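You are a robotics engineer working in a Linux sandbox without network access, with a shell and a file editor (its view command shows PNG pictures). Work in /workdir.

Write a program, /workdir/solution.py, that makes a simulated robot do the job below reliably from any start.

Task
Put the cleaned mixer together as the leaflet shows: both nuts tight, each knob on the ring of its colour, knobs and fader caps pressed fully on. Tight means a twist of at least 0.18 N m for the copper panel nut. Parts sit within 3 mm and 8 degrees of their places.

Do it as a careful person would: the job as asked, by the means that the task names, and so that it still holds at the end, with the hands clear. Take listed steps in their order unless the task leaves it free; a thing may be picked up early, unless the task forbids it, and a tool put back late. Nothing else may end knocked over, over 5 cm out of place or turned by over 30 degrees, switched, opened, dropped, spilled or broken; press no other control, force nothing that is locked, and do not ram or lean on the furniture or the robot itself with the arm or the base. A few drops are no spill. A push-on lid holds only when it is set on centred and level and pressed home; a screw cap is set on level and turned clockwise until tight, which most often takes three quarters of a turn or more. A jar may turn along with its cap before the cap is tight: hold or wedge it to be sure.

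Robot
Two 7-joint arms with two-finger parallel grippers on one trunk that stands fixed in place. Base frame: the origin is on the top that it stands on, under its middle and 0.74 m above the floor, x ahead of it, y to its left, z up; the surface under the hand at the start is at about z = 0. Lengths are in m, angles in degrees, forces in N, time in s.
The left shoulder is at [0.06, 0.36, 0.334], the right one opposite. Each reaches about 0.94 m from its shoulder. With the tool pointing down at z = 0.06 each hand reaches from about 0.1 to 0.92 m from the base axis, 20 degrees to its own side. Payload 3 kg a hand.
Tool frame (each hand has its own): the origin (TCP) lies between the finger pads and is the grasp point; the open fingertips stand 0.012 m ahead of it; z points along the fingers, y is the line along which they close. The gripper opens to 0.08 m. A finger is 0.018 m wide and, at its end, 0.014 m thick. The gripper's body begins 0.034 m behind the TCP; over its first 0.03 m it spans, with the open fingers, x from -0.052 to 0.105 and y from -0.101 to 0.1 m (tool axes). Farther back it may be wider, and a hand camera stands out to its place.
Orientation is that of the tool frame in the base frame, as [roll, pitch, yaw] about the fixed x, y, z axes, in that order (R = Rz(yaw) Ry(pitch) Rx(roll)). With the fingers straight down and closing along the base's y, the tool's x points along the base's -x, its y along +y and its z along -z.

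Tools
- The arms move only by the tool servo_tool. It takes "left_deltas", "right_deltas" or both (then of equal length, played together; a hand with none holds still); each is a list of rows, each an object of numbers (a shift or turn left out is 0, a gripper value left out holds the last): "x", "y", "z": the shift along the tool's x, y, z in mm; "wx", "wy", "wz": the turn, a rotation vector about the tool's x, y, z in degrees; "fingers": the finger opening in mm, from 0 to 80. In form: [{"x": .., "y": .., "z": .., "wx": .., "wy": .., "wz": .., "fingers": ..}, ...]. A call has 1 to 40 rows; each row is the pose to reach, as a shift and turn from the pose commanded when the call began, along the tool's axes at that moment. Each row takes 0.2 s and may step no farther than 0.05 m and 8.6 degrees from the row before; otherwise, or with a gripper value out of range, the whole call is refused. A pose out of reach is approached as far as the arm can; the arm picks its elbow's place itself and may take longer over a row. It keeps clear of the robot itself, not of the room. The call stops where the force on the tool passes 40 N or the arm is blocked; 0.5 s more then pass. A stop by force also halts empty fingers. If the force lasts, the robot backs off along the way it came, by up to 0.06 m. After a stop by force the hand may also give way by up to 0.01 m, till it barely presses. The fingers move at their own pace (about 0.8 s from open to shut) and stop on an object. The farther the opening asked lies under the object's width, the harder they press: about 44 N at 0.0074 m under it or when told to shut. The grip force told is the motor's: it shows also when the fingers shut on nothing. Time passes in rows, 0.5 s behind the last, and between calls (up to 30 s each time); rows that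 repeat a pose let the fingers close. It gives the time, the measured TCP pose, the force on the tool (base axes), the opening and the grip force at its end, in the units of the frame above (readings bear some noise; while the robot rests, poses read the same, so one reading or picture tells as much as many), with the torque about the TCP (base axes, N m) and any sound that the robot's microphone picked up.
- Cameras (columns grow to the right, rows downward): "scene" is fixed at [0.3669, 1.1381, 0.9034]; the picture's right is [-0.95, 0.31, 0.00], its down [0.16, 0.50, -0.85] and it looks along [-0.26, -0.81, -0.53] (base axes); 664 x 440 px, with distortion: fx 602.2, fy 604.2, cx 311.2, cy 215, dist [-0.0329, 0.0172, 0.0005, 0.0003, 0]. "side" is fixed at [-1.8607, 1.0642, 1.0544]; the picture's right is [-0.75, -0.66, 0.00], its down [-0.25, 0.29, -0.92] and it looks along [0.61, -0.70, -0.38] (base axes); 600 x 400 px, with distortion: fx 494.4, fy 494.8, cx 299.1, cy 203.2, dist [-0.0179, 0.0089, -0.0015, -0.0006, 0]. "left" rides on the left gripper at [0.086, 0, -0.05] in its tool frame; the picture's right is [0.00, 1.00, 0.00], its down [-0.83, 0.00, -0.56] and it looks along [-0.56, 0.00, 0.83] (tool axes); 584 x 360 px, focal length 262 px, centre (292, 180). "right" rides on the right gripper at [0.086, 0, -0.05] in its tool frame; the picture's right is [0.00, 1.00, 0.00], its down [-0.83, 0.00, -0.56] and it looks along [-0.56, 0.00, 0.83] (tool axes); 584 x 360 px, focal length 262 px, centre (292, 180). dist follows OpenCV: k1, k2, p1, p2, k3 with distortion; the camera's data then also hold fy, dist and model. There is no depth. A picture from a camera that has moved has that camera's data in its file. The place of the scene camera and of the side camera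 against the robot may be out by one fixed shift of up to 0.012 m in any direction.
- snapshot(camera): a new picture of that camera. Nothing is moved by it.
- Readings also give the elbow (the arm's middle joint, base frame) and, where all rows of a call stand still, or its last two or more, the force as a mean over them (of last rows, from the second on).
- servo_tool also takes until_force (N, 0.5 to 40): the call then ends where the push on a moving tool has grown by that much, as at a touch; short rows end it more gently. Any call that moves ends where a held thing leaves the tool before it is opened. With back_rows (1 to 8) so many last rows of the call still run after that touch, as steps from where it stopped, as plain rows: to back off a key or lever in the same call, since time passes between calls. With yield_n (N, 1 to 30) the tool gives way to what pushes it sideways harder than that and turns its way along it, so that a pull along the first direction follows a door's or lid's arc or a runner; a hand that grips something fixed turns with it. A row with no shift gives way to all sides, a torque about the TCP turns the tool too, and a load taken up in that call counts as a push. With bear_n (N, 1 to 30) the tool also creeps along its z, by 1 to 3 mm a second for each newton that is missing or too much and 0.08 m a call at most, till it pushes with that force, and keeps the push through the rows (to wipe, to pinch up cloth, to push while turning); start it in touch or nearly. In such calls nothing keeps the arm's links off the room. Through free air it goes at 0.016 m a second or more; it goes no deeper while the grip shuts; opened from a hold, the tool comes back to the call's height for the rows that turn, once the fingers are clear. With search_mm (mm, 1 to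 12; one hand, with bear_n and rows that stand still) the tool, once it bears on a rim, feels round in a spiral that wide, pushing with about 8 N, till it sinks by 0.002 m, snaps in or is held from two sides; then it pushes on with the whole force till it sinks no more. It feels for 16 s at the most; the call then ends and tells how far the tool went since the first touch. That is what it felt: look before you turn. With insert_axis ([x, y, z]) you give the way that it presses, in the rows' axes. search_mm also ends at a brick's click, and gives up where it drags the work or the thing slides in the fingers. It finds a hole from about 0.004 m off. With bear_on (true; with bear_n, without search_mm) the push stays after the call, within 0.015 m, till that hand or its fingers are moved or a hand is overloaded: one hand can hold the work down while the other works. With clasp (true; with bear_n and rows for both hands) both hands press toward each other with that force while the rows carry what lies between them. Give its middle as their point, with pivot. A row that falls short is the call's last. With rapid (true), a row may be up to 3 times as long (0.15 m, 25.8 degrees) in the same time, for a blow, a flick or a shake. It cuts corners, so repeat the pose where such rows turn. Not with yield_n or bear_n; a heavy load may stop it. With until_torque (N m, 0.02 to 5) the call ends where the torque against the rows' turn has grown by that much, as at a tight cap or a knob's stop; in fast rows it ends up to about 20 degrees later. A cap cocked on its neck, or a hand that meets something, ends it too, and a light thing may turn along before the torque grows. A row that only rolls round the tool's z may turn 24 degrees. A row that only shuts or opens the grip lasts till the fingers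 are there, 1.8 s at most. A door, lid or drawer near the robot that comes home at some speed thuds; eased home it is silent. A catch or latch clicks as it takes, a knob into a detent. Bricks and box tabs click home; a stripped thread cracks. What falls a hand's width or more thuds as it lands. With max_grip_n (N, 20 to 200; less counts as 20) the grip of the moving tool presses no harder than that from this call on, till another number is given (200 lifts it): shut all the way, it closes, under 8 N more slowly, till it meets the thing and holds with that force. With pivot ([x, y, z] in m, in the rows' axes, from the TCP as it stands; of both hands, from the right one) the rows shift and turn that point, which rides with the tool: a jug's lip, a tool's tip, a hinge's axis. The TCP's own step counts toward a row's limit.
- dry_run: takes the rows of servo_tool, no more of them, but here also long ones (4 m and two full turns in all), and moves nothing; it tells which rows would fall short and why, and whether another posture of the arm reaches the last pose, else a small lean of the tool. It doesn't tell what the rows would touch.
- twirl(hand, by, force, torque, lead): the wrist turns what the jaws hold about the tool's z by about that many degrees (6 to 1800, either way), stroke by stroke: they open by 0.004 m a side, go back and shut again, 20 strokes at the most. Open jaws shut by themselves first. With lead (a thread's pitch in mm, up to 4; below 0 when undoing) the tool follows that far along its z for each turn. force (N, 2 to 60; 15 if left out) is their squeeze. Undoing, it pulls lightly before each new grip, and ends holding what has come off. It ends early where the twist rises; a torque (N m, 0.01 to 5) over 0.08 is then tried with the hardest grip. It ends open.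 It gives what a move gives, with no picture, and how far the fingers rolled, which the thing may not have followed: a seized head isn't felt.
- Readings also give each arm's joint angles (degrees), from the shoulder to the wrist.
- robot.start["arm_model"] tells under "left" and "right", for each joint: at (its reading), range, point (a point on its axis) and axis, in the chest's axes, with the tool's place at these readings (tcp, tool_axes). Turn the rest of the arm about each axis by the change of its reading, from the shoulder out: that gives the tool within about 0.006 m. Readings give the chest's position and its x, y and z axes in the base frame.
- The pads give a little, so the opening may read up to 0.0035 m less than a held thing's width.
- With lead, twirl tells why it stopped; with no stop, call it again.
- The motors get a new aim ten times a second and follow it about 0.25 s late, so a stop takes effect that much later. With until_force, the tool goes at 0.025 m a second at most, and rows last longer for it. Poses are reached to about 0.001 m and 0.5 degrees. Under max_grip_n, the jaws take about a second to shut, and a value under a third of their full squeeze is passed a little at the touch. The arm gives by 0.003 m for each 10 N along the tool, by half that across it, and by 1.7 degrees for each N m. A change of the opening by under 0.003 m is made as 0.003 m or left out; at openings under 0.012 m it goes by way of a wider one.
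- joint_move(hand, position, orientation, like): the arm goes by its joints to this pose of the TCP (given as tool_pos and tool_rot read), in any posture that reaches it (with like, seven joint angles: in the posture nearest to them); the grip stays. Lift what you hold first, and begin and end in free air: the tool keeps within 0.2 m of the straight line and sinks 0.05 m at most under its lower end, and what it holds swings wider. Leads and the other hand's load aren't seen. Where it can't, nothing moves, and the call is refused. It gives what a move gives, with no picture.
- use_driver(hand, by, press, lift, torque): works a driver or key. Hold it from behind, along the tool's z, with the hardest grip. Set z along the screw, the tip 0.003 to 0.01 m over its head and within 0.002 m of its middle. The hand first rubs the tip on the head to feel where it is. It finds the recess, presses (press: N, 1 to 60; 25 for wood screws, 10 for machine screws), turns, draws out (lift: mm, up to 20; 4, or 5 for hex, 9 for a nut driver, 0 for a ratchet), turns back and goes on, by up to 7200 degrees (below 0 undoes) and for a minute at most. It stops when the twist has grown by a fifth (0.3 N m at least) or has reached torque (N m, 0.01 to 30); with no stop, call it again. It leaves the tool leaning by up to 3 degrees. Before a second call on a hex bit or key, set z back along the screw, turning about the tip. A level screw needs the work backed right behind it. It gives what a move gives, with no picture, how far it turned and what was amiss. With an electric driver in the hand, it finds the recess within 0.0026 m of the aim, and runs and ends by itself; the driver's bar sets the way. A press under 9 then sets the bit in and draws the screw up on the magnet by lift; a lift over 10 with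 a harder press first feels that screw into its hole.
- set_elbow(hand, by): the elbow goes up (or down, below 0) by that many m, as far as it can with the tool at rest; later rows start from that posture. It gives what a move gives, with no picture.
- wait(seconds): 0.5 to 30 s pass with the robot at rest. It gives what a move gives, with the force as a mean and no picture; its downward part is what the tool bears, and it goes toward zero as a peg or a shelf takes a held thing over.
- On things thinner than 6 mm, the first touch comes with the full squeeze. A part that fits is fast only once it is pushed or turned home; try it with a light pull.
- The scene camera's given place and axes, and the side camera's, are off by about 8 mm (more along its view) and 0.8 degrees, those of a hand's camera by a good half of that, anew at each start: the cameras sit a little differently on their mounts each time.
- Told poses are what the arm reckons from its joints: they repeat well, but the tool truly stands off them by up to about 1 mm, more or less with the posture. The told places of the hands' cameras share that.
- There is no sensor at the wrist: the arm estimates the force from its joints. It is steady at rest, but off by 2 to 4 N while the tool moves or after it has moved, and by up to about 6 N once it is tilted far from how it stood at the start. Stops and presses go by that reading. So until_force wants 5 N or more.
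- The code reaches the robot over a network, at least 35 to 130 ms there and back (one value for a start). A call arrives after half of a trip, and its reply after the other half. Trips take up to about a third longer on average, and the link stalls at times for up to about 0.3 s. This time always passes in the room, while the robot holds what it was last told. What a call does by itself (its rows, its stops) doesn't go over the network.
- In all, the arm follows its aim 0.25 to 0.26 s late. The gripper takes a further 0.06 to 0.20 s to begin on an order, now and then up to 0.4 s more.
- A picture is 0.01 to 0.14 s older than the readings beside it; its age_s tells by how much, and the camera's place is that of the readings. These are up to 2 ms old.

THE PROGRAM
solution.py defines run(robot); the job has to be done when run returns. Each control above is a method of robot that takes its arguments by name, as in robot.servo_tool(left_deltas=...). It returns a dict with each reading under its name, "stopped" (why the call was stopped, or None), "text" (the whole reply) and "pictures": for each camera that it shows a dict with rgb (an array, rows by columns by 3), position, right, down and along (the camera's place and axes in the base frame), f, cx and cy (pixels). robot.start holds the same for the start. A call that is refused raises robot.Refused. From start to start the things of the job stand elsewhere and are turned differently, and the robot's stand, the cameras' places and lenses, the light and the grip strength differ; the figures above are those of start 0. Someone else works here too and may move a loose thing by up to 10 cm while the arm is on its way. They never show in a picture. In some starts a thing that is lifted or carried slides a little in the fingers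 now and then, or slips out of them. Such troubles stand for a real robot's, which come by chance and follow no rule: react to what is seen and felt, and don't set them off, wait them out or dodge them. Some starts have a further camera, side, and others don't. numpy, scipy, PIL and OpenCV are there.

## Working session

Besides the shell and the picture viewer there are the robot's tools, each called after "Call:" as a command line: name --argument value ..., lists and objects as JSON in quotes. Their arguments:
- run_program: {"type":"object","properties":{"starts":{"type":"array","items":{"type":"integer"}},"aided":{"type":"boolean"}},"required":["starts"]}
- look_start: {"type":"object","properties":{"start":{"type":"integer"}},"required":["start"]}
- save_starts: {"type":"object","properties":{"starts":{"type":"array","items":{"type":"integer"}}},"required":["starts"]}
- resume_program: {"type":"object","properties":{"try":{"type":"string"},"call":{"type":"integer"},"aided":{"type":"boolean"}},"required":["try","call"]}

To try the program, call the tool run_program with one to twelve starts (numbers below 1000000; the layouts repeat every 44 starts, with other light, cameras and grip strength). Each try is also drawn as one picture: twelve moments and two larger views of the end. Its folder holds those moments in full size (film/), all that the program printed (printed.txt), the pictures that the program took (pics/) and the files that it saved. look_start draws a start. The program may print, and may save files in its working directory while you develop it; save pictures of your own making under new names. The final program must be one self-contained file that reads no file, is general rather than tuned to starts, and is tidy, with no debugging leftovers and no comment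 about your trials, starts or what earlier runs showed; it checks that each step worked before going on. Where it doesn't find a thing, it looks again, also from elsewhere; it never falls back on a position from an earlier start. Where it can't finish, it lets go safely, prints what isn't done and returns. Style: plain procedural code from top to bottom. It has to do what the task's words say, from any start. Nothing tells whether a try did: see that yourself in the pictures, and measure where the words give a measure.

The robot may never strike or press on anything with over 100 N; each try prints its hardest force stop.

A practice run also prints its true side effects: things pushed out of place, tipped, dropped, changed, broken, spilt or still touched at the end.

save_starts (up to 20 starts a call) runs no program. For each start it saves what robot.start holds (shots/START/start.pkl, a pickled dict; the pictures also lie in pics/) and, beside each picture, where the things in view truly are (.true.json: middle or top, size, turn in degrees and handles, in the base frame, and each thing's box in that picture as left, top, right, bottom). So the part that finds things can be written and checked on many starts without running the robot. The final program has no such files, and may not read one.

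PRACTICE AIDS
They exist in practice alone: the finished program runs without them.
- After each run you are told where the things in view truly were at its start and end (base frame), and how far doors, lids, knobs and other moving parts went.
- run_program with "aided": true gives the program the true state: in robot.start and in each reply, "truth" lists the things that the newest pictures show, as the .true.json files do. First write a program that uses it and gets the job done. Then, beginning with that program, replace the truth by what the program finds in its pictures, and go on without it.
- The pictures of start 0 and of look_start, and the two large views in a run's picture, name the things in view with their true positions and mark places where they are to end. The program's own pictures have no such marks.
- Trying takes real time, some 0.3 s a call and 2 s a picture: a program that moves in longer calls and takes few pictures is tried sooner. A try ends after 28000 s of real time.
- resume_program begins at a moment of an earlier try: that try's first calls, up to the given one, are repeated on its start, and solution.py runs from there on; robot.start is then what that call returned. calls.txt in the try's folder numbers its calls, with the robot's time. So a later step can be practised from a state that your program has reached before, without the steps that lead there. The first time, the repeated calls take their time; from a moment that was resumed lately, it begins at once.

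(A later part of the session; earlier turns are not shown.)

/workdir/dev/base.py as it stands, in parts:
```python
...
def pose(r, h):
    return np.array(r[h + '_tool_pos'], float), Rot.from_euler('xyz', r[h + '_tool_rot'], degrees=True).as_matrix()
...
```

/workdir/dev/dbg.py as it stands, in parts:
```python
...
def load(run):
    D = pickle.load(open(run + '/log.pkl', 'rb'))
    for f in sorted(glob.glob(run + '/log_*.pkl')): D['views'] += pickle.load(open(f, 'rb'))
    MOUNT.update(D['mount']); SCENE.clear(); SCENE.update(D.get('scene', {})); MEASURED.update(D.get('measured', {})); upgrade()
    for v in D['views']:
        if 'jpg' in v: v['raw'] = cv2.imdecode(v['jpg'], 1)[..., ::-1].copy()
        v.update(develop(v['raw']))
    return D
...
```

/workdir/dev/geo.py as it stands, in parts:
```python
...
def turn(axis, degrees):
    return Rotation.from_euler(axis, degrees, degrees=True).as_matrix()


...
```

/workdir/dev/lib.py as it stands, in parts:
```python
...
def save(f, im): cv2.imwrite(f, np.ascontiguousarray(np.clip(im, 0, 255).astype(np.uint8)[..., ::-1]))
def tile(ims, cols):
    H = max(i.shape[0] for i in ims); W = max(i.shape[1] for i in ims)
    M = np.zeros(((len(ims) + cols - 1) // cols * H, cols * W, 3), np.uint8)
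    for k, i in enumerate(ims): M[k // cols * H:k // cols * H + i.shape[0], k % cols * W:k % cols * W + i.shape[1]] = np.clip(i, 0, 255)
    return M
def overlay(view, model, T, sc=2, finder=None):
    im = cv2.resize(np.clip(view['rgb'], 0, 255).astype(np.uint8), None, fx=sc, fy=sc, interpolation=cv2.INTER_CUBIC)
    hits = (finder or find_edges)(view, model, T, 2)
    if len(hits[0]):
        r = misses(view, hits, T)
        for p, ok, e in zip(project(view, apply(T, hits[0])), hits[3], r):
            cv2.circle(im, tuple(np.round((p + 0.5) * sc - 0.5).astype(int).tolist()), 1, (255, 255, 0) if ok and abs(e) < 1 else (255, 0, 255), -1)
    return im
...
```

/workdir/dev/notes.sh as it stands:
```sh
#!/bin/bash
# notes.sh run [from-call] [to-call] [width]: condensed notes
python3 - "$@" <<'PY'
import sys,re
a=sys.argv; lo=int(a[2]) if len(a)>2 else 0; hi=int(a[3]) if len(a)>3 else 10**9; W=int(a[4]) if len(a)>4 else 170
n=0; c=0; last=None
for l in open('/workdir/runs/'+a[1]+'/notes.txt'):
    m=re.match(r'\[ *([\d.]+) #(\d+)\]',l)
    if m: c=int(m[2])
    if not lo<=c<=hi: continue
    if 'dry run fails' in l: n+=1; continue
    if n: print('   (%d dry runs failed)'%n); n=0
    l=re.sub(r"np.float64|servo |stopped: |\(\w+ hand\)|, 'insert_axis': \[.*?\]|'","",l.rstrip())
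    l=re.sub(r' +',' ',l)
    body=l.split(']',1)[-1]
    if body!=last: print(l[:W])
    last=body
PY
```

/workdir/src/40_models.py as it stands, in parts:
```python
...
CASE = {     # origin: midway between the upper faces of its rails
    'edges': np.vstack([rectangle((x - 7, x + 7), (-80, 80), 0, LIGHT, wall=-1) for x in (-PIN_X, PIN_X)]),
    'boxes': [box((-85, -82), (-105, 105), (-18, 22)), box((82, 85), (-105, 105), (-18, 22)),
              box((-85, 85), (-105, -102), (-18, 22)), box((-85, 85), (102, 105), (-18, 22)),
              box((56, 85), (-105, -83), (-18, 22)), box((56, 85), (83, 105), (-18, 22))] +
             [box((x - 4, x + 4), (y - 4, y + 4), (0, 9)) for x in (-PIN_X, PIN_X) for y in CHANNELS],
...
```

```bash
cd /workdir && cat > dev/a40.py <<'E'
exec(open('dev/lib.py').read())
D=load('runs/018_start10')
V=D['views']; print([(v['id'],v['call']) for v in V])
case=pose((0.4158,-0.0997,0.0295),turn('z',-0.9))
ims=[overlay(v,CASE,case,2)[:, 150:1000] for v in V[9:11]+V[12:14]]
save('pics/a.png',tile(ims,2))
E
python3 dev/a40.py
```

```text
[(0, 3), (1, 4), (2, 8), (3, 10), (4, 12), (5, 15), (6, 17), (7, 19), (8, 21), (9, 23), (10, 25), (11, 27), (12, 29), (13, 31), (14, 33)]
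```

View /workdir/pics/a.png

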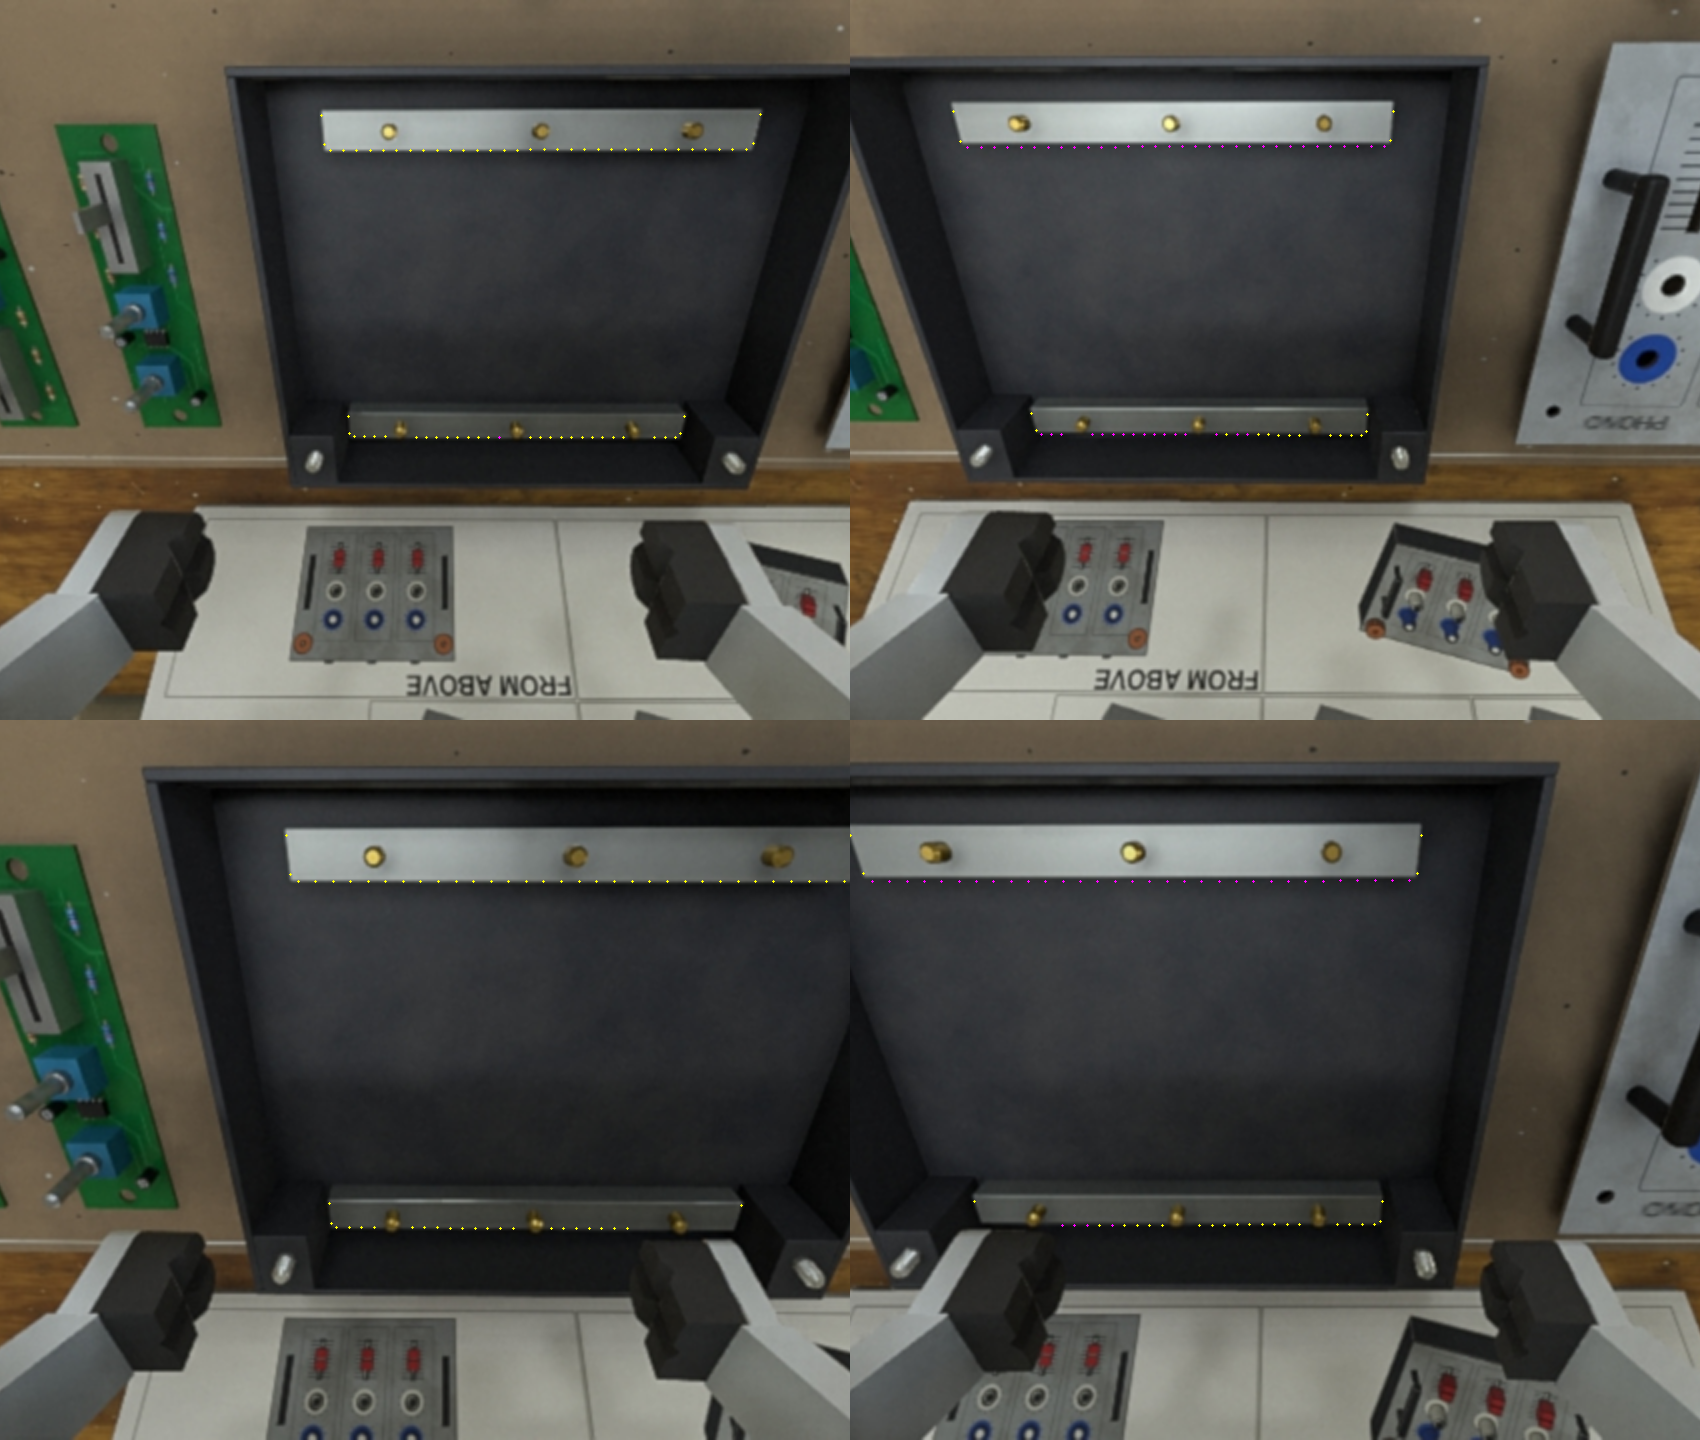

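```bash
cd /workdir && for r in runs/018_* runs/015_*; do echo $r $(grep -E "measured" $r/notes.txt | head -2 | sed -E 's/.*measured //; s/ tilt [0-9.]+//' | tr '\n' ' '); done
```

```text
runs/018_start10 left (406.3 -117.9 25.5 | yaw -1.0) 0.44 left (415.8 -99.7 29.2 | yaw -0.9) 0.76
runs/018_start12 left (414.9 0.2 30.0 | yaw -0.1) 1.0 right (413.8 -0.2 30.1 | yaw -0.3) 1.0
runs/018_start14 left (414.6 -0.2 28.9 | yaw 0.5) 0.92 right (414.9 0.0 29.9 | yaw -0.2) 1.0
runs/018_start15 left (414.4 -100.4 29.6 | yaw 0.4) 1.0 right (415.1 -99.2 29.7 | yaw -0.3) 1.0
runs/018_start17 left (414.8 0.7 30.0 | yaw -0.2) 0.98 right (415.2 0.5 29.6 | yaw 0.3) 0.99
runs/018_start2 left (415.0 0.5 29.6 | yaw -0.4) 1.0 right (414.6 0.7 29.8 | yaw -0.1) 1.0
runs/018_start3 left (414.8 -0.0 29.8 | yaw 0.2) 1.0 right (414.6 0.2 30.0 | yaw -0.1) 1.0
runs/018_start8 left (415.0 0.5 30.0 | yaw 0.0) 1.0 right (414.9 0.4 29.6 | yaw 0.2) 1.0
runs/015_start1 case left (415.3 0.8 29.4 | yaw 0.3) 1.0 case right (415.2 0.5 30.3 | yaw 0.2) 1.0
runs/015_start14 case left (414.5 -0.3 29.8 | yaw 0.5) 0.88 case right (415.3 0.3 30.1 | yaw -0.5) 0.87
runs/015_start15 case left (414.4 -100.4 30.8 | yaw 0.3) 0.99 case right (415.1 -99.4 29.1 | yaw -0.2) 1.0
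runs/015_start18 case left (364.9 -49.7 30.6 | yaw -0.2) 0.97 case right (364.9 -49.2 30.4 | yaw -0.2) 1.0
runs/015_start19 case left (415.0 0.9 30.5 | yaw 0.1) 1.0 case right (414.8 0.1 29.1 | yaw 0.3) 1.0
runs/015_start3 case left (414.8 0.2 30.0 | yaw 0.2) 1.0 case right (415.0 -0.0 29.7 | yaw -0.1) 1.0
runs/015_start4 case left (415.0 -0.0 29.4 | yaw 0.4) 1.0 case right (415.7 -0.3 30.6 | yaw -0.1) 0.98
runs/015_start9 case left (414.1 -0.0 28.5 | yaw -0.3) 1.0 case right (414.8 -0.1 29.8 | yaw 0.1) 1.0
```

```bash
cd /workdir && dev/notes.sh 018_start15 198 500 170 | cut -c1-170 | head -150
```

```text
[ 391.2 #198] CHECKPOINT step1
[ 406.8 #206] found nut (191.1 183.6 11.8 | yaw -76.3 tilt 90.0) 0.7
[ 406.8 #207] grasp nut right (188 182 22.5 yaw 29 pitch -28) move cost 170 open 36
[ 412.4 #209] agreement 0.81
[ 412.4 #209] inspect nut (189.7 183.7 11.8 | yaw -78.8 tilt 90.0) TRUE-est [ 0.3 -0.7 0.2] tilt 90/90
[ 412.4 #210] grasp nut right (187 182 22.5 yaw 26 pitch -28) move cost 170 open 36
[ 419.3 #213] gripped 23.4 for 22.6 25.3 off [0.64 0.94 0.52]
   (4 dry runs failed)
[ 420.5 #219] set down nut (408 -344 28.5 yaw -30 pitch 52) cost 47
[ 424.1 #221] [right] 20 {} row 6 : the held thing left the tool pos [254.9 31.5 77.5] F [-0.2, 0.1, 0.4] M [-0.15, 0.05, -0.08] w 0.0 19.7
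[ 424.1 #221] travel stopped right row 6 : the held thing left the tool (254.9 31.5 77.5 | yaw -169.8 tilt 162.6) goal (408.2 -344.4 58.5 | yaw 150.0 tilt 128.0)
[ 425.2 #222] wait {seconds: 0.5} None pos [359.3 619.1 282.8] F [-0.2, -0.3, 0.8] M [-0.2, -0.19, -0.03] w 0.0352 q [25.8, -49.3, -61.6, 146.9, -45.6, 69.8, 15.3]
[ 427.9 #224] lost nut near [0.26 0.03 0.12]
[ 444.9 #232] found nut (156.6 7.7 7.0 | yaw 28.5 tilt 180.0) 0.88
   (2 dry runs failed)
[ 444.9 #235] grasp nut left (154 9 16.8 yaw -30 pitch -28) move cost 247 open 35
[ 452.6 #237] face 0 0.47 [-0.38 -0.26] tilt was 180
[ 452.6 #237] face 180 0.65 [-0.38 -0.28] tilt was 180
[ 452.6 #237] agreement 0.61
[ 452.6 #237] inspect nut (155.9 7.0 7.0 | yaw 9.2 tilt 180.0) TRUE-est [4.1 1. 2. ] tilt 171/179
[ 452.6 #238] grasp nut left (153 9 16.8 yaw -30 pitch -28) move cost 247 open 35
[ 460.0 #241] gripped 22.7 for 22.6 24.7 off [-0.57 -0.21 -0.52]
   (1 dry runs failed)
[ 461.1 #244] set down nut (392 -335 30.2 yaw 150 pitch 52) cost 144
[ 487.0 #253] text: left hand out of reach, approached as far as the arm can: row 7 (row 7: joint 5, 6 at its end (1 is at the shoulder); short by 0.03 m and 7.0 degrees)
[ 487.8 #254] text: left hand out of reach, approached as far as the arm can: row 1 (row 1: joint 5, 6 at its end (1 is at the shoulder); short by 0.019 m and 0.0 degrees
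[ 490.9 #259] grasp nut right (404 -342 30.2 yaw -30 pitch 52) move cost 148 open 35
[ 491.9 #260] text: left hand out of reach, approached as far as the arm can: row 1 (row 1: joint 5, 6 at its end (1 is at the shoulder); short by 0.019 m and 0.0 degrees
[ 498.8 #267] agreement 0.76
[ 498.8 #267] inspect nut (403.0 -327.9 23.8 | yaw 59.3 tilt 90.0) TRUE-est [ 0. -0.1 0.2] tilt 90/90
[ 500.7 #268] text: left hand out of reach, approached as far as the arm can: row 1 (row 1: joint 5, 6 at its end (1 is at the shoulder); short by 0.019 m and 0.0 degrees
[ 504.6 #274] grasp nut right (408 -331 28.5 yaw -31 pitch 52) move cost 148 open 35
[ 510.7 #277] gripped 23.0 for 22.6 25.1 off [ 0.54 -0.32 0.22]
[ 513.1 #279] text: left hand out of reach, approached as far as the arm can: row 1 (row 1: joint 5, 6 at its end (1 is at the shoulder); short by 0.019 m and 0.0 degrees
[ 517.0 #285] set down nut (427 -372 28.8 yaw 60 pitch -28) cost 27
[ 517.9 #286] text: left hand out of reach, approached as far as the arm can: row 1 (row 1: joint 5, 6 at its end (1 is at the shoulder); short by 0.019 m and 0.0 degrees
[ 520.3 #289] text: left hand out of reach, approached as far as the arm can: row 1 (row 1: joint 5, 6, 7 at its end (1 is at the shoulder); short by 0.019 m and 0.0 degr
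[ 537.8 #302] grasp nut right (429 -369 28.0 yaw 60 pitch 0) straight cost 11 open 35
[ 538.7 #303] text: left hand out of reach, approached as far as the arm can: row 1 (row 1: joint 5, 6, 7 at its end (1 is at the shoulder); short by 0.019 m and 0.0 degr
[ 544.5 #310] face 0 0.91 [ 0.14 -0.07] tilt was 0
[ 544.5 #310] face 180 0.5 [-0.06 0.06] tilt was 0
[ 544.5 #310] agreement 1
[ 544.5 #310] inspect nut (428.4 -370.0 19.0 | yaw 0.0 tilt 0.0) TRUE-est [-0.4 -1. -0. ] tilt 0/0
[ 546.5 #311] text: left hand out of reach, approached as far as the arm can: row 1 (row 1: joint 5, 6, 7 at its end (1 is at the shoulder); short by 0.019 m and 0.0 degr
[ 550.4 #317] grasp nut right (428 -370 26.5 yaw 60 pitch 0) straight cost 11 open 35
[ 556.2 #320] gripped 23.0 for 22.6 24.9 off [-0.41 -0.33 0.49]
[ 557.1 #321] text: left hand out of reach, approached as far as the arm can: row 1 (row 1: joint 5, 6, 7 at its end (1 is at the shoulder); short by 0.019 m and 0.0 degr
[ 565.6 #329] mixer (416.0 -98.1 29.5 | yaw -0.1 tilt 0.4) 0.79
[ 565.6 #329] in hand nut [-0.02 -0.08 -0.39] 1.0 TRUE-est [-1. -0.8 0.9] tilt 0/0
[ 572.2 #333] [right] 22 {until_force: 7} row 13 : touch pos [482. -8.4 75.7] F [0.2, -2.7, 1.9] M [0.32, 0.08, -0.06] w 0.023 24.4
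[ 573.6 #334] [right] 12 {until_force: 7} row 4 : touch pos [482. -8.4 75.7] F [0.4, -2.7, 2.3] M [0.33, 0.09, -0.06] w 0.023 24.9
[ 573.6 #334] rests at 6.1 [0. 0.]
[ 576.7 #336] [right] 8 {} None pos [482.2 -9. 75. ] F [-3.1, -2.7, 4.7] M [-0.17, -0.04, -0.05] w 0.023 24.9
[ 578.3 #337] [right] 8 {until_force: 7} row 5 : touch pos [482.1 -9. 75. ] F [-0.6, 0.6, 0.3] M [-0.21, -0.03, -0.05] w 0.023 25.2
[ 578.3 #337] pulled up 0.0
[ 678.8 #361] [right] 20 {until_torque: 0.2} row 6 : the torque grew by the amount asked pos [482.2 -7.8 68.2] F [-1.8, -1.0, 1.9] M [0.05, -0.25, -0.25] w 0.023 24.8
[ 679.9 #362] tight at round 6
[ 682.4 #364] CHECKPOINT step2
[ 684.0 #365] text: left hand out of reach, approached as far as the arm can: row 1 (row 1: joint 5, 6 at its end (1 is at the shoulder); short by 0.02 m and 0.0 degrees)
[ 687.9 #371] grasp blue right (197 132 16.5 yaw 0 pitch 0) straight cost 8 open 28
[ 688.8 #372] text: left hand out of reach, approached as far as the arm can: row 1 (row 1: joint 5, 6 at its end (1 is at the shoulder); short by 0.02 m and 0.0 degrees)
[ 695.8 #379] face 0 1.0 [-0.13 -0.1 ] tilt was 0
[ 695.8 #379] agreement 1
[ 695.8 #379] inspect blue (195.6 131.5 9.0 | yaw 0.0 tilt 0.0) TRUE-est [ 0.4 -0.5 -0. ] tilt 0/0
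[ 698.3 #380] text: left hand out of reach, approached as far as the arm can: row 1 (row 1: joint 5, 6 at its end (1 is at the shoulder); short by 0.02 m and 0.0 degrees)
[ 702.2 #386] grasp blue right (196 131 16.5 yaw 0 pitch 0) straight cost 8 open 28
[ 707.8 #389] gripped 15.7 for 15.7 25.0 off [-0.63 0.64 -0.4 ]
[ 708.6 #390] text: left hand out of reach, approached as far as the arm can: row 1 (row 1: joint 5, 6 at its end (1 is at the shoulder); short by 0.02 m and 0.0 degrees)
[ 717.3 #398] mixer (416.3 -97.7 30.4 | yaw -0.4 tilt 0.2) 0.91
[ 717.3 #398] in hand blue [ 0.01 0.14 -0.3 ] 1.0 TRUE-est [-0. 0. 0.] tilt 1/0
[ 725.9 #402] [right] 22 {until_force: 7} row 19 : touch pos [ 453.1 -152.8 73.7] F [0.3, 1.2, 3.9] M [-0.12, -0.09, -0.01] w 0.0157 24.7
[ 725.9 #402] rests at 0.8 [0. 0.]
[ 727.4 #403] [right] 5 {bear_n: 20} None pos [ 453.6 -153.3 71.4] F [-6.1, -4.0, 19.6] M [0.08, -0.11, 0.05] w 0.0157 25.4
[ 727.4 #403] text: heard: snap
[ 727.4 #403] pressed to -1.5 [heard: snap]
[ 730.8 #405] CHECKPOINT step3
[ 733.2 #406] text: left hand out of reach, approached as far as the arm can: row 1 (row 1: joint 5, 6, 7 at its end (1 is at the shoulder); short by 0.02 m and 0.0 degre
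[ 737.1 #412] grasp blue right (292 -429 29.0 yaw -45 pitch 34) move cost 117 open 28
[ 738.1 #413] text: left hand out of reach, approached as far as the arm can: row 1 (row 1: joint 5, 6, 7 at its end (1 is at the shoulder); short by 0.02 m and 0.0 degre
[ 745.2 #420] face 0 1.0 [ 0.1 -0.04] tilt was 0
[ 745.2 #420] agreement 1
[ 745.2 #420] inspect blue (289.2 -426.5 21.0 | yaw 0.0 tilt 0.0) TRUE-est [-0.2 -0.5 -0. ] tilt 0/0
[ 748.7 #421] text: left hand out of reach, approached as far as the arm can: row 1 (row 1: joint 5, 6, 7 at its end (1 is at the shoulder); short by 0.02 m and 0.0 degre
[ 752.6 #427] grasp blue right (292 -429 29.0 yaw -45 pitch 34) move cost 117 open 28
[ 758.1 #430] gripped 15.7 for 15.7 25.2 off [-0.51 0.1 0.02]
[ 760.5 #432] text: left hand out of reach, approached as far as the arm can: row 1 (row 1: joint 5, 6, 7 at its end (1 is at the shoulder); short by 0.02 m and 0.0 degre
[ 764.4 #438] set down blue (402 -371 29.5 yaw -30 pitch 34) cost 11
[ 765.5 #439] text: left hand out of reach, approached as far as the arm can: row 1 (row 1: joint 5, 6, 7 at its end (1 is at the shoulder); short by 0.02 m and 0.0 degre
[ 773.9 #446] [right] 16 {until_force: 7} row 8 : touch pos [ 402.1 -370.9 53.2] F [-1.8, -0.4, -0.1] M [-0.08, -0.18, -0.25] w 0.0157 25.5
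[ 781.1 #450] text: left hand out of reach, approached as far as the arm can: row 1 (row 1: joint 5, 6 at its end (1 is at the shoulder); short by 0.02 m and 0.0 degrees)
[ 785.0 #456] grasp blue right (399 -369 27.5 yaw -30 pitch 0) straight cost 8 open 28
[ 786.0 #457] text: left hand out of reach, approached as far as the arm can: row 1 (row 1: joint 5, 6 at its end (1 is at the shoulder); short by 0.02 m and 0.0 degrees)
[ 791.9 #464] face 0 1.0 [0.06 0.02] tilt was 0
[ 791.9 #464] agreement 1
[ 791.9 #464] inspect blue (399.0 -368.9 21.0 | yaw 0.0 tilt 0.0) TRUE-est [ 0. -0.1 -0. ] tilt 0/0
[ 794.1 #465] text: left hand out of reach, approached as far as the arm can: row 1 (row 1: joint 5, 6 at its end (1 is at the shoulder); short by 0.02 m and 0.0 degrees)
[ 798.0 #471] grasp blue right (399 -369 28.5 yaw -30 pitch 0) straight cost 8 open 28
[ 803.6 #474] gripped 15.7 for 15.8 25.4 off [-0.06 -0.2 0.3 ]
[ 804.5 #475] text: left hand out of reach, approached as far as the arm can: row 1 (row 1: joint 5, 6 at its end (1 is at the shoulder); short by 0.02 m and 0.0 degrees)
[ 812.7 #483] mixer (416.3 -97.4 30.0 | yaw -0.3 tilt 0.3) 0.95
[ 812.7 #483] in hand blue [ 0. 0.04 -0.06] 1.0 TRUE-est [ 1. -0.4 -0.2] tilt 0/0
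[ 818.5 #487] [right] 22 {until_force: 7} row 8 : touch pos [455.1 -97.8 85.1] F [-1.7, -1.5, 0.8] M [0.16, -0.15, 0.05] w 0.0154 25.6
[ 822.2 #488] [right] 18 {until_force: 7} row 16 : touch pos [454.4 -98. 74.4] F [-0.7, 0.0, 2.8] M [-0.13, -0.03, -0.1] w 0.0154 24.9
[ 822.2 #488] rests at 1.3 [0. 0.]
[ 823.8 #489] [right] 5 {bear_n: 20} None pos [454.6 -98.4 71.9] F [-7.7, -2.2, 18.0] M [-0.31, -0.28, -0.11] w 0.015 25.0
[ 823.8 #489] text: heard: snap
[ 823.8 #489] pressed to -1.2 [heard: snap]
[ 826.8 #491] CHECKPOINT step4
[ 828.5 #492] text: left hand out of reach, approached as far as the arm can: row 1 (row 1: joint 5, 6, 7 at its end (1 is at the shoulder); short by 0.02 m and 0.0 degre
[ 832.5 #498] grasp blue right (206 -180 19.9 yaw 0 pitch 41) move cost 120 open 28
[ 833.5 #499] text: left hand out of reach, approached as far as the arm can: row 1 (row 1: joint 5, 6, 7 at its end (1 is at the shoulder); short by 0.02 m and 0.0 degre
```

```bash
cd /workdir && dev/notes.sh 018_start14 146 225 190 | grep -v "face \|agreement" | head -45; echo ...; dev/notes.sh 018_start14 318 487 190 | grep -v "face \|agreement" | head -100
```

```text
[ 233.2 #146] found cap (252.8 -358.9 19.7 | yaw 35.5 tilt 0.0) 0.83
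[ 233.2 #146] found nut (189.9 141.3 7.0 | yaw 1.4 tilt 0.0) 0.82
[ 233.2 #146] found blue (168.9 -264.6 9.0 | yaw 37.6 tilt 180.0) 0.8
[ 233.2 #146] found cap (250.0 -146.7 18.6 | yaw 75.4 tilt 0.0) 0.78
[ 233.2 #146] rejected cap (169.1 -264.3 11.0 | yaw -109.6 tilt 90.0) 0.75
[ 233.2 #146] found cap (180.9 -207.7 7.5 | yaw 48.9 tilt 0.0) 0.73
[ 233.2 #146] found blue (239.0 168.5 20.9 | yaw 18.0 tilt 0.0) 0.73
[ 233.2 #146] found white (297.7 163.7 21.0 | yaw 16.1 tilt 0.0) 0.7
[ 233.2 #146] found blue (251.3 115.5 19.5 | yaw -6.2 tilt 0.0) 0.69
[ 233.2 #146] found nut (213.4 281.2 18.9 | yaw 6.3 tilt 0.0) 0.63
[ 233.2 #146] found white (185.3 -59.6 9.0 | yaw -1.0 tilt 0.0) 0.55
[ 233.2 #146] found white (186.9 -9.4 9.0 | yaw 0.8 tilt 0.0) 0.41
[ 233.2 #146] found nut (317.7 -537.6 11.8 | yaw 84.9 tilt 90.0) 0.35
[ 233.2 #146] rejected nut (142.2 472.0 11.8 | yaw -69.4 tilt 90.0) 0.27
[ 233.2 #146] CHECKPOINT step0
[ 233.2 #147] grasp nut right (190 141 17.0 yaw 75 pitch 0) straight cost 11 open 35
[ 261.1 #150] inspect nut (189.3 141.1 7.0 | yaw 0.0 tilt 0.0) TRUE-est [-0.3 -0.1 -0. ] tilt 0/0
[ 261.1 #151] grasp nut right (189 141 17.0 yaw 75 pitch 0) straight cost 11 open 35
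[ 267.4 #153] [right] 14 {until_force: 7} row 14 : the force on the tool passed its limit at 40 N (the readings are from after the stop) pos [189.4 141. 24.5] F [-0.9, -0.7, 2.3] M [-0.01, -
[ 268.5 #154] [right] 3 {until_force: 7} row 2 : touch pos [189.5 140.9 24.4] F [-0.5, -0.3, 2.2] M [-0.03, -0.03, 0.08] w 0.0349 0.0
[ 269.9 #156] grasp nut right (189 141 17.0 yaw 90 pitch 0) straight cost 11 open 35
[ 272.3 #158] inspect nut (189.5 141.0 7.0 | yaw 0.0 tilt 0.0) TRUE-est [-0.5 -0. -0. ] tilt 0/0
[ 272.3 #159] grasp nut right (189 141 17.0 yaw 90 pitch 0) straight cost 11 open 35
[ 278.9 #161] [right] 13 {until_force: 7} row 13 : touch pos [190.4 140.8 24.3] F [-0.4, 0.4, 1.6] M [-0.18, -0.09, 0.03] w 0.0349 0.1
[ 280.0 #162] [right] 3 {until_force: 7} row 2 : touch pos [190.6 140.7 24.3] F [-0.8, -0.7, 3.5] M [-0.25, -0.15, -0.02] w 0.0349 0.0
[ 281.4 #164] grasp nut right (189 141 17.0 yaw 105 pitch 0) straight cost 11 open 35
[ 283.7 #166] inspect nut (189.2 141.4 7.0 | yaw 0.0 tilt 0.0) TRUE-est [-0.2 -0.4 0. ] tilt 0/0
[ 283.7 #167] grasp nut right (189 141 17.0 yaw 105 pitch 0) straight cost 11 open 35
[ 290.2 #169] [right] 14 {until_force: 7} row 13 : the force on the tool passed its limit at 40 N (the readings are from after the stop) pos [189.4 141.2 24.3] F [-0.6, -0.8, 1.7] M [0.02, 0
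[ 291.3 #170] [right] 3 {until_force: 7} row 2 : touch pos [189.6 141.2 24.3] F [-0.4, -2.5, 4.5] M [0.08, 0.05, -0.07] w 0.0349 0.1
[ 292.7 #172] grasp nut right (213 281 26.4 yaw 135 pitch 0) straight cost 11 open 35
[ 296.1 #174] inspect nut (214.3 281.9 18.1 | yaw 0.0 tilt 0.0) TRUE-est [ 0.7 -0.9 0.9] tilt 0/0
[ 296.1 #175] grasp nut right (214 282 25.6 yaw 135 pitch 0) straight cost 11 open 35
[ 303.8 #178] gripped 22.7 for 22.6 31.3 off [1.11 0.46 0.1 ]
[ 309.0 #181] mixer (415.1 -0.4 30.7 | yaw -0.2 tilt 0.2) 0.95
[ 309.0 #181] in hand nut [ 0.01 -0.08 0.61] 0.93 TRUE-est [-1. -0.8 0.3] tilt 1/0
[ 316.1 #185] [right] 21 {until_force: 7} row 13 : touch pos [480.4 -91.6 74.6] F [0.0, 0.5, -0.2] M [-0.17, -0.02, -0.01] w 0.0227 30.7
[ 317.7 #186] [right] 12 {until_force: 7} row 5 : touch pos [480.5 -91.7 74.6] F [0.0, 0.7, 0.1] M [-0.19, 0.01, -0.02] w 0.0227 30.7
[ 317.7 #186] rests at 6.3 [0. 0.]
[ 320.9 #188] [right] 8 {} None pos [480.3 -91.1 74.5] F [0.2, 1.1, 2.5] M [0.01, -0.19, 0.01] w 0.0227 31.3
[ 323.1 #189] pulled up 6.1
[ 331.4 #191] [right] 20 {until_force: 7} row 11 : touch pos [479.6 -92.7 74.6] F [0.2, 0.9, -0.9] M [-0.04, -0.03, 0.02] w 0.0227 31.5
[ 332.8 #192] [right] 12 {until_force: 7} row 4 : touch pos [479.6 -92.7 74.6] F [0.0, 0.9, -0.4] M [-0.04, -0.06, 0.0] w 0.0227 30.8
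[ 332.8 #192] rests at 6.3 [1.5 0. ]
[ 336.0 #194] [right] 8 {} None pos [479.6 -90.9 74.4] F [1.0, 3.1, 1.6] M [-0.09, 0.13, 0.06] w 0.0227 31.3
...
[ 657.3 #318] CHECKPOINT step4
[ 657.3 #319] grasp blue right (175 -265 18.3 yaw 0 pitch 52) move cost 248 open 28
[ 661.8 #321] inspect blue (169.1 -264.5 9.0 | yaw 56.3 tilt 180.0) TRUE-est [-0.1 -0.5 0. ] tilt 180/179
[ 661.8 #322] grasp blue right (175 -264 18.3 yaw 0 pitch 52) move cost 248 open 28
[ 668.0 #324] [right] 13 {until_force: 7} row 12 : the force on the tool passed its limit at 40 N (the readings are from after the stop) pos [ 174.8 -264.8 26. ] F [0.4, -0.4, -2.4] M [-0.05
[ 669.0 #325] [right] 3 {until_force: 7} row 2 : touch pos [ 175.4 -265. 25.2] F [0.6, -0.8, -1.5] M [-0.04, 0.06, -0.12] w 0.0281 0.1
[ 670.4 #327] grasp blue right (175 -263 18.3 yaw 15 pitch 52) move cost 248 open 28
[ 672.9 #329] inspect blue (168.9 -265.0 9.8 | yaw -8.9 tilt 172.7) TRUE-est [ 0.1 0. -0.8] tilt 180/172
[ 672.9 #330] grasp blue right (175 -264 18.3 yaw 15 pitch 52) move cost 265 open 28
[ 679.2 #332] [right] 14 {until_force: 7} row 13 : the force on the tool passed its limit at 40 N (the readings are from after the stop) pos [ 175.4 -263.5 25.1] F [1.2, -0.8, -1.1] M [-0.2,
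[ 680.3 #333] [right] 3 {until_force: 7} row 2 : touch pos [ 175.4 -263.4 24.9] F [0.6, -0.3, -2.0] M [-0.22, 0.07, -0.08] w 0.0281 0.1
[ 681.7 #335] grasp blue right (174 -262 18.3 yaw 30 pitch 52) move cost 263 open 28
[ 684.2 #337] inspect blue (169.0 -265.1 9.9 | yaw 17.2 tilt 172.5) TRUE-est [ 0. 0.1 -0.9] tilt 180/172
[ 684.2 #338] grasp blue right (174 -262 18.3 yaw 30 pitch 52) move cost 266 open 28
[ 690.5 #340] [right] 14 {until_force: 7} row 13 : the force on the tool passed its limit at 42 N (the readings are from after the stop) pos [ 173.5 -261.9 25.4] F [1.7, -0.5, -2.4] M [-0.29
[ 691.6 #341] [right] 3 {until_force: 7} row 2 : touch pos [ 174. -261.5 24.9] F [1.0, 2.7, 14.8] M [0.3, -0.64, -0.05] w 0.0281 0.1
[ 702.0 #346] grasp cap left (181 -208 15.0 yaw -131 pitch 0) straight cost 7 open 25
[ 710.7 #349] inspect cap (179.9 -207.4 7.5 | yaw 48.7 tilt 0.0) TRUE-est [ 0.1 -0.6 0.5] tilt 0/0 dyaw -1
[ 710.7 #350] grasp cap left (180 -207 15.0 yaw -131 pitch 0) straight cost 6 open 25
[ 718.9 #353] gripped 13.7 for 13.0 31.1 off [0.31 0.25 0.3 ]
[ 720.1 #355] set down cap (320 -195 27.5 yaw -120 pitch 0) cost 5
[ 730.3 #361] grasp blue left (171 -263 20.7 yaw -135 pitch -28) move cost 263 open 28
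[ 733.8 #363] inspect blue (169.0 -264.3 9.0 | yaw 26.2 tilt 180.0) TRUE-est [ 0. -0.7 0. ] tilt 180/179
[ 733.8 #364] grasp blue left (171 -262 20.7 yaw -135 pitch -28) move cost 247 open 28
[ 741.6 #367] gripped 15.5 for 15.7 31.4 off [-0.26 -0.33 0.63]
[ 742.8 #369] set down blue (400 -314 26.3 yaw -180 pitch 52) cost 137
[ 752.4 #372] [left] 16 {until_force: 7} row 16 : touch pos [ 399.3 -314.1 26.3] F [0.8, -1.4, 4.6] M [-0.02, 0.36, 0.21] w 0.0155 31.3
[ 764.8 #378] grasp blue right (416 -314 26.3 yaw 0 pitch 47) move cost 156 open 28
[ 768.2 #380] inspect blue (411.5 -316.3 11.4 | yaw 91.7 tilt 90.0) TRUE-est [-1.5 0.3 8.6] tilt 88/90
[ 768.2 #381] grasp blue right (417 -316 19.8 yaw 2 pitch 47) move cost 156 open 28
[ 774.1 #383] [right] 15 {until_force: 7} row 14 : touch pos [ 416.3 -316.4 26.9] F [0.4, -0.4, -1.6] M [-0.14, 0.17, 0.01] w 0.0281 0.0
[ 775.2 #384] [right] 3 {until_force: 7} row 2 : touch pos [ 417.1 -316.5 26.9] F [0.7, -0.4, -2.0] M [-0.09, 0.23, -0.09] w 0.0281 0.0
[ 776.6 #386] grasp blue right (417 -318 19.5 yaw -13 pitch 52) move cost 170 open 31
[ 779.0 #388] inspect blue (411.0 -316.3 11.4 | yaw 91.7 tilt 90.0) TRUE-est [-1. 0.3 8.6] tilt 88/90
[ 779.0 #389] grasp blue right (417 -318 19.5 yaw -13 pitch 52) move cost 170 open 31
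[ 784.9 #391] [right] 14 {until_force: 7} row 13 : touch pos [ 416.5 -317.3 26.5] F [0.6, 0.9, -0.5] M [-0.13, 0.07, 0.04] w 0.031 0.1
[ 786.0 #392] [right] 3 {until_force: 7} row 2 : touch pos [ 416.7 -317.7 26.5] F [0.8, 0.7, -0.9] M [-0.08, 0.14, 0.08] w 0.031 0.1
[ 787.4 #394] grasp blue right (416 -317 20.0 yaw -13 pitch 41) move cost 189 open 31
[ 789.6 #396] inspect blue (411.3 -316.4 11.4 | yaw 91.8 tilt 90.0) TRUE-est [-1.3 0.4 8.6] tilt 88/90
[ 789.6 #397] grasp blue right (416 -317 20.0 yaw -13 pitch 41) move cost 189 open 31
[ 795.8 #399] [right] 13 {until_force: 7} row 13 : touch pos [ 416.3 -317.6 27.2] F [0.1, 0.8, -0.6] M [0.06, 0.07, 0.11] w 0.031 0.0
[ 796.8 #400] [right] 3 {until_force: 7} row 2 : touch pos [ 416.4 -317.6 27.2] F [0.3, 0.5, -0.7] M [0.08, 0.1, 0.07] w 0.031 0.1
[ 798.2 #402] grasp blue right (417 -316 19.8 yaw 2 pitch 47) move cost 156 open 28
[ 800.6 #404] inspect blue (411.3 -316.3 11.4 | yaw 91.7 tilt 90.0) TRUE-est [-1.3 0.3 8.6] tilt 88/90
[ 800.6 #405] grasp blue right (417 -316 19.8 yaw 2 pitch 47) move cost 156 open 28
[ 806.8 #407] [right] 14 {until_force: 7} row 13 : touch pos [ 416.8 -316.1 26.7] F [0.7, 0.3, -1.3] M [-0.01, 0.2, 0.01] w 0.0281 0.1
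[ 807.9 #408] [right] 3 {until_force: 7} row 2 : touch pos [ 417.2 -316.1 26.7] F [0.5, 0.5, -2.2] M [-0.08, 0.29, 0.07] w 0.0281 0.1
[ 809.5 #410] grasp blue right (417 -318 19.5 yaw -13 pitch 52) move cost 170 open 31
[ 811.9 #412] inspect blue (410.8 -316.4 11.4 | yaw -87.8 tilt 90.0) TRUE-est [-0.8 0.4 8.6] tilt 88/90
[ 818.1 #415] grasp blue left (407 -317 19.8 yaw 2 pitch -28) move cost 147 open 28
[ 827.5 #418] inspect blue (420.3 -316.7 12.0 | yaw 22.1 tilt 0.0) TRUE-est [-10.3 0.7 8. ] tilt 88/0
[ 837.6 #422] grasp blue right (420 -317 19.5 yaw 30 pitch 0) straight cost 8 open 28
[ 841.1 #424] inspect blue (415.1 -313.4 11.3 | yaw 93.1 tilt 90.0) TRUE-est [-5.1 -2.6 8.7] tilt 88/90
[ 841.1 #425] grasp blue right (421 -315 19.5 yaw -12 pitch 52) move cost 170 open 31
[ 845.4 #427] inspect blue (410.5 -316.2 19.0 | yaw 91.0 tilt 90.0) TRUE-est [-0.5 0.2 1. ] tilt 88/90
[ 845.4 #428] grasp blue right (416 -316 24.1 yaw 1 pitch 47) move cost 156 open 28
[ 848.5 #430] inspect blue (410.6 -316.1 18.8 | yaw 90.6 tilt 90.0) TRUE-est [-0.6 0.1 1.2] tilt 88/90
[ 848.5 #431] grasp blue right (416 -316 23.9 yaw 1 pitch 47) move cost 156 open 28
[ 854.7 #433] [right] 13 {until_force: 7} row 13 : touch pos [ 416.2 -315.3 26.8] F [0.3, -1.0, -1.7] M [-0.05, 0.25, -0.09] w 0.0281 0.1
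[ 855.9 #434] [right] 2 {until_force: 7} row 2 : touch pos [ 417.1 -316.2 27. ] F [0.6, -0.6, -1.5] M [-0.04, 0.22, -0.05] w 0.0281 0.1
[ 857.3 #436] grasp blue right (416 -318 23.4 yaw -14 pitch 52) move cost 170 open 31
[ 859.7 #438] inspect blue (410.5 -316.1 19.0 | yaw 91.0 tilt 90.0) TRUE-est [-0.5 0.1 1. ] tilt 88/90
[ 859.7 #439] grasp blue right (416 -318 23.6 yaw -14 pitch 52) move cost 170 open 31
[ 866.1 #441] [right] 14 {until_force: 7} row 14 : touch pos [ 416.4 -316.6 26.7] F [0.8, -0.4, -1.1] M [-0.01, 0.06, 0.07] w 0.031 0.0
[ 867.2 #442] [right] 2 {until_force: 7} row 2 : touch pos [ 416.7 -316.9 26.7] F [0.6, -0.4, -1.4] M [0.02, 0.11, 0.07] w 0.031 0.0
[ 868.6 #444] grasp blue right (415 -317 24.7 yaw -14 pitch 41) move cost 189 open 31
[ 870.8 #446] inspect blue (410.5 -316.1 19.0 | yaw 90.6 tilt 90.0) TRUE-est [-0.5 0.1 1. ] tilt 88/90
[ 870.8 #447] grasp blue right (415 -317 24.6 yaw -14 pitch 41) move cost 189 open 31
[ 877.1 #449] [right] 13 {until_force: 7} row 13 : touch pos [ 415.7 -317.3 27.2] F [0.0, -1.7, -0.8] M [0.15, -0.08, -0.18] w 0.031 0.0
[ 878.4 #450] [right] 2 {until_force: 7} row 2 : touch pos [ 415.9 -317.3 27.2] F [-0.3, -1.5, -0.6] M [0.12, -0.05, -0.19] w 0.031 0.2
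[ 879.8 #451] gripped 15.1 for 15.7 30.9 off [0.64 0.07 2.66]
[ 881.0 #453] set down blue (442 -350 31.3 yaw 90 pitch -28) cost 49
[ 892.4 #458] grasp blue right (441 -344 30.7 yaw 90 pitch 0) straight cost 8 open 28
[ 895.4 #460] inspect blue (441.9 -352.8 26.1 | yaw 0.0 tilt 0.0) TRUE-est [ 0.1 3.8 -5.1] tilt 0/0
[ 895.4 #461] grasp blue right (442 -353 33.6 yaw 90 pitch 0) straight cost 8 open 28
[ 902.6 #464] gripped 14.8 for 15.7 30.9 off [-0.16 0.06 0.02]
[ 907.8 #467] mixer (414.8 -2.0 30.5 | yaw -0.9 tilt 0.1) 1.0
[ 907.8 #467] in hand blue [ 0.03 -0.67 -2.5 ] 0.88 TRUE-est [ 4.1 0.6 -2.6] tilt 0/0
[ 913.8 #471] [right] 22 {until_force: 7} row 7 : touch pos [454.2 53. 90.2] F [-0.5, -0.4, -0.3] M [0.07, -0.09, -0.01] w 0.0148 31.2
[ 915.3 #472] [right] 20 {until_force: 7} row 5 : touch pos [453.9 52.8 90. ] F [-0.5, -0.3, 0.1] M [0.06, -0.05, -0.06] w 0.0148 31.0
[ 915.3 #472] rests at 14.4 [0. 0.]
[ 918.6 #474] [right] 22 {until_force: 7} row 7 : touch pos [452.7 53.3 89.7] F [-0.7, -0.1, 0.0] M [0.0, -0.06, -0.09] w 0.0148 31.3
[ 920.0 #475] [right] 20 {until_force: 7} row 4 : touch pos [452.6 53.7 89.6] F [-0.5, -0.1, -0.1] M [-0.04, -0.05, -0.05] w 0.0148 31.0
[ 920.0 #475] rests at 14.0 [1.5 0. ]
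[ 923.1 #477] [right] 22 {until_force: 7} row 6 : touch pos [454.8 52.7 89.2] F [-0.9, -0.5, 0.2] M [0.04, -0.04, -0.01] w 0.0148 30.6
[ 924.4 #478] [right] 19 {until_force: 7} row 3 : touch pos [454.9 52.8 89.1] F [-0.9, -0.2, 0.2] M [0.02, -0.01, 0.03] w 0.0148 30.8
[ 924.4 #478] rests at 13.5 [-1.5 0. ]
[ 927.6 #480] [right] 21 {until_force: 7} row 7 : touch pos [453.4 52.1 89.1] F [-0.5, -0.3, -0.6] M [0.01, 0.06, 0.03] w 0.0148 30.5
[ 929.1 #481] [right] 19 {until_force: 7} row 4 : touch pos [453.4 52. 88.9] F [-0.7, -0.3, -0.3] M [0.05, -0.02, 0.04] w 0.0148 31.4
[ 929.1 #481] rests at 13.3 [ 0.75 -1.3 ]
[ 934.1 #483] [right] 21 {until_force: 7} row 16 : touch pos [452.1 54.2 78.8] F [-0.7, -0.4, 1.4] M [0.0, 0.06, 0.06] w 0.0148 31.6
[ 935.5 #484] [right] 9 {until_force: 7} row 4 : touch pos [452.1 54.2 78.9] F [-1.0, -0.9, 2.0] M [0.0, 0.06, 0.04] w 0.0148 31.0
[ 935.5 #484] rests at 3.3 [0.75 1.3 ]
[ 937.1 #485] [right] 5 {bear_n: 20} None pos [452.4 54.5 75.8] F [-7.9, -5.7, 18.3] M [-0.12, 0.1, 0.04] w 0.0151 30.7
[ 937.1 #485] text: heard: snap
[ 937.1 #485] pressed to 0.2 [heard: snap]
[ 940.7 #487] CHECKPOINT step5
```

```bash
cd /workdir && grep "dry run fails" runs/018_start2/notes.txt | tail -6 | cut -c1-330; grep -n "#24[4-9]\]\|#25[0-9]\]" runs/018_start15/notes.txt | cut -c1-260; sed -n 245,258p runs/018_start15/calls.txt | cut -c1-200
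```

```text
[ 858.6 #503]   dry run fails left ['(185.7 -329.9 17.7 | yaw -0.9 tilt 152.0)'] left hand would fall short: row 30, 31 (row 30: the arm would meet the robot's body; short by 0.003 m and 0.0 degrees; no clear posture reaches the la
[ 858.6 #504]   dry run fails left ['(185.6 -328.9 17.7 | yaw 14.1 tilt 152.0)'] left hand would fall short: row 29 (row 29: the arm would meet the robot's body; short by 0.035 m and 0.0 degrees; no clear posture reaches the last p
[ 858.6 #505]   dry run fails left ['(185.6 -330.8 17.7 | yaw -15.9 tilt 152.0)'] left hand would fall short: row 32, 33 (row 32: the arm would meet the robot's body; short by 0.006 m and 0.0 degrees; no clear posture reaches the la
[ 858.6 #506]   dry run fails left ['(185.3 -328.1 18.2 | yaw 29.1 tilt 152.0)'] left hand would fall short: row 26, 27 (row 26: the arm would meet the robot's body; short by 0.005 m and 0.0 degrees; no clear posture reaches the la
[ 858.6 #507]   dry run fails left ['(188.3 -333.4 18.2 | yaw -30.9 tilt 152.0)'] left hand would fall short: row 34, 35 (row 34: the arm would meet the robot's body; short by 0.003 m and 0.0 degrees; no clear posture reaches the la
[ 858.6 #508]   dry run fails left ['(187.9 -328.4 15.9 | yaw 14.1 tilt 165.0)'] left hand would fall short: row 28, 29 (row 28: the arm would meet the robot's body; short by 0.012 m and 0.0 degrees; no clear posture reaches the la
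112:[ 461.1 #244] set down nut (392 -335 30.2 yaw 150 pitch 52) cost 144
113:[ 487.0 #253]    text: left hand out of reach, approached as far as the arm can: row 7 (row 7: joint 5, 6 at its end (1 is at the shoulder); short by 0.03 m and 7.0 degrees)
114:[ 487.8 #254]    text: left hand out of reach, approached as far as the arm can: row 1 (row 1: joint 5, 6 at its end (1 is at the shoulder); short by 0.019 m and 0.0 degrees)
115:[ 488.6 #255]    text: left hand out of reach, approached as far as the arm can: row 1 (row 1: joint 5, 6 at its end (1 is at the shoulder); short by 0.019 m and 0.0 degrees)
116:[ 489.4 #256]    text: left hand out of reach, approached as far as the arm can: row 1 (row 1: joint 5, 6 at its end (1 is at the shoulder); short by 0.019 m and 0.0 degrees)
117:[ 490.2 #257]    text: left hand out of reach, approached as far as the arm can: row 1 (row 1: joint 5, 6 at its end (1 is at the shoulder); short by 0.019 m and 0.0 degrees)
118:[ 490.9 #258]    text: left hand out of reach, approached as far as the arm can: row 1 (row 1: joint 5, 6 at its end (1 is at the shoulder); short by 0.019 m and 0.0 degrees)
119:[ 490.9 #259] grasp nut right (404 -342 30.2 yaw -30 pitch 52) move cost 148 open 35
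245 462.8 s servo_tool
246 466.1 s servo_tool
247 469.6 s servo_tool
248 475.4 s servo_tool
249 476.5 s servo_tool
250 477.9 s servo_tool
251 480.0 s servo_tool
252 484.7 s servo_tool
253 487.0 s servo_tool
254 487.8 s servo_tool
255 488.6 s servo_tool
256 489.4 s servo_tool
257 490.2 s servo_tool
258 490.9 s servo_tool
```

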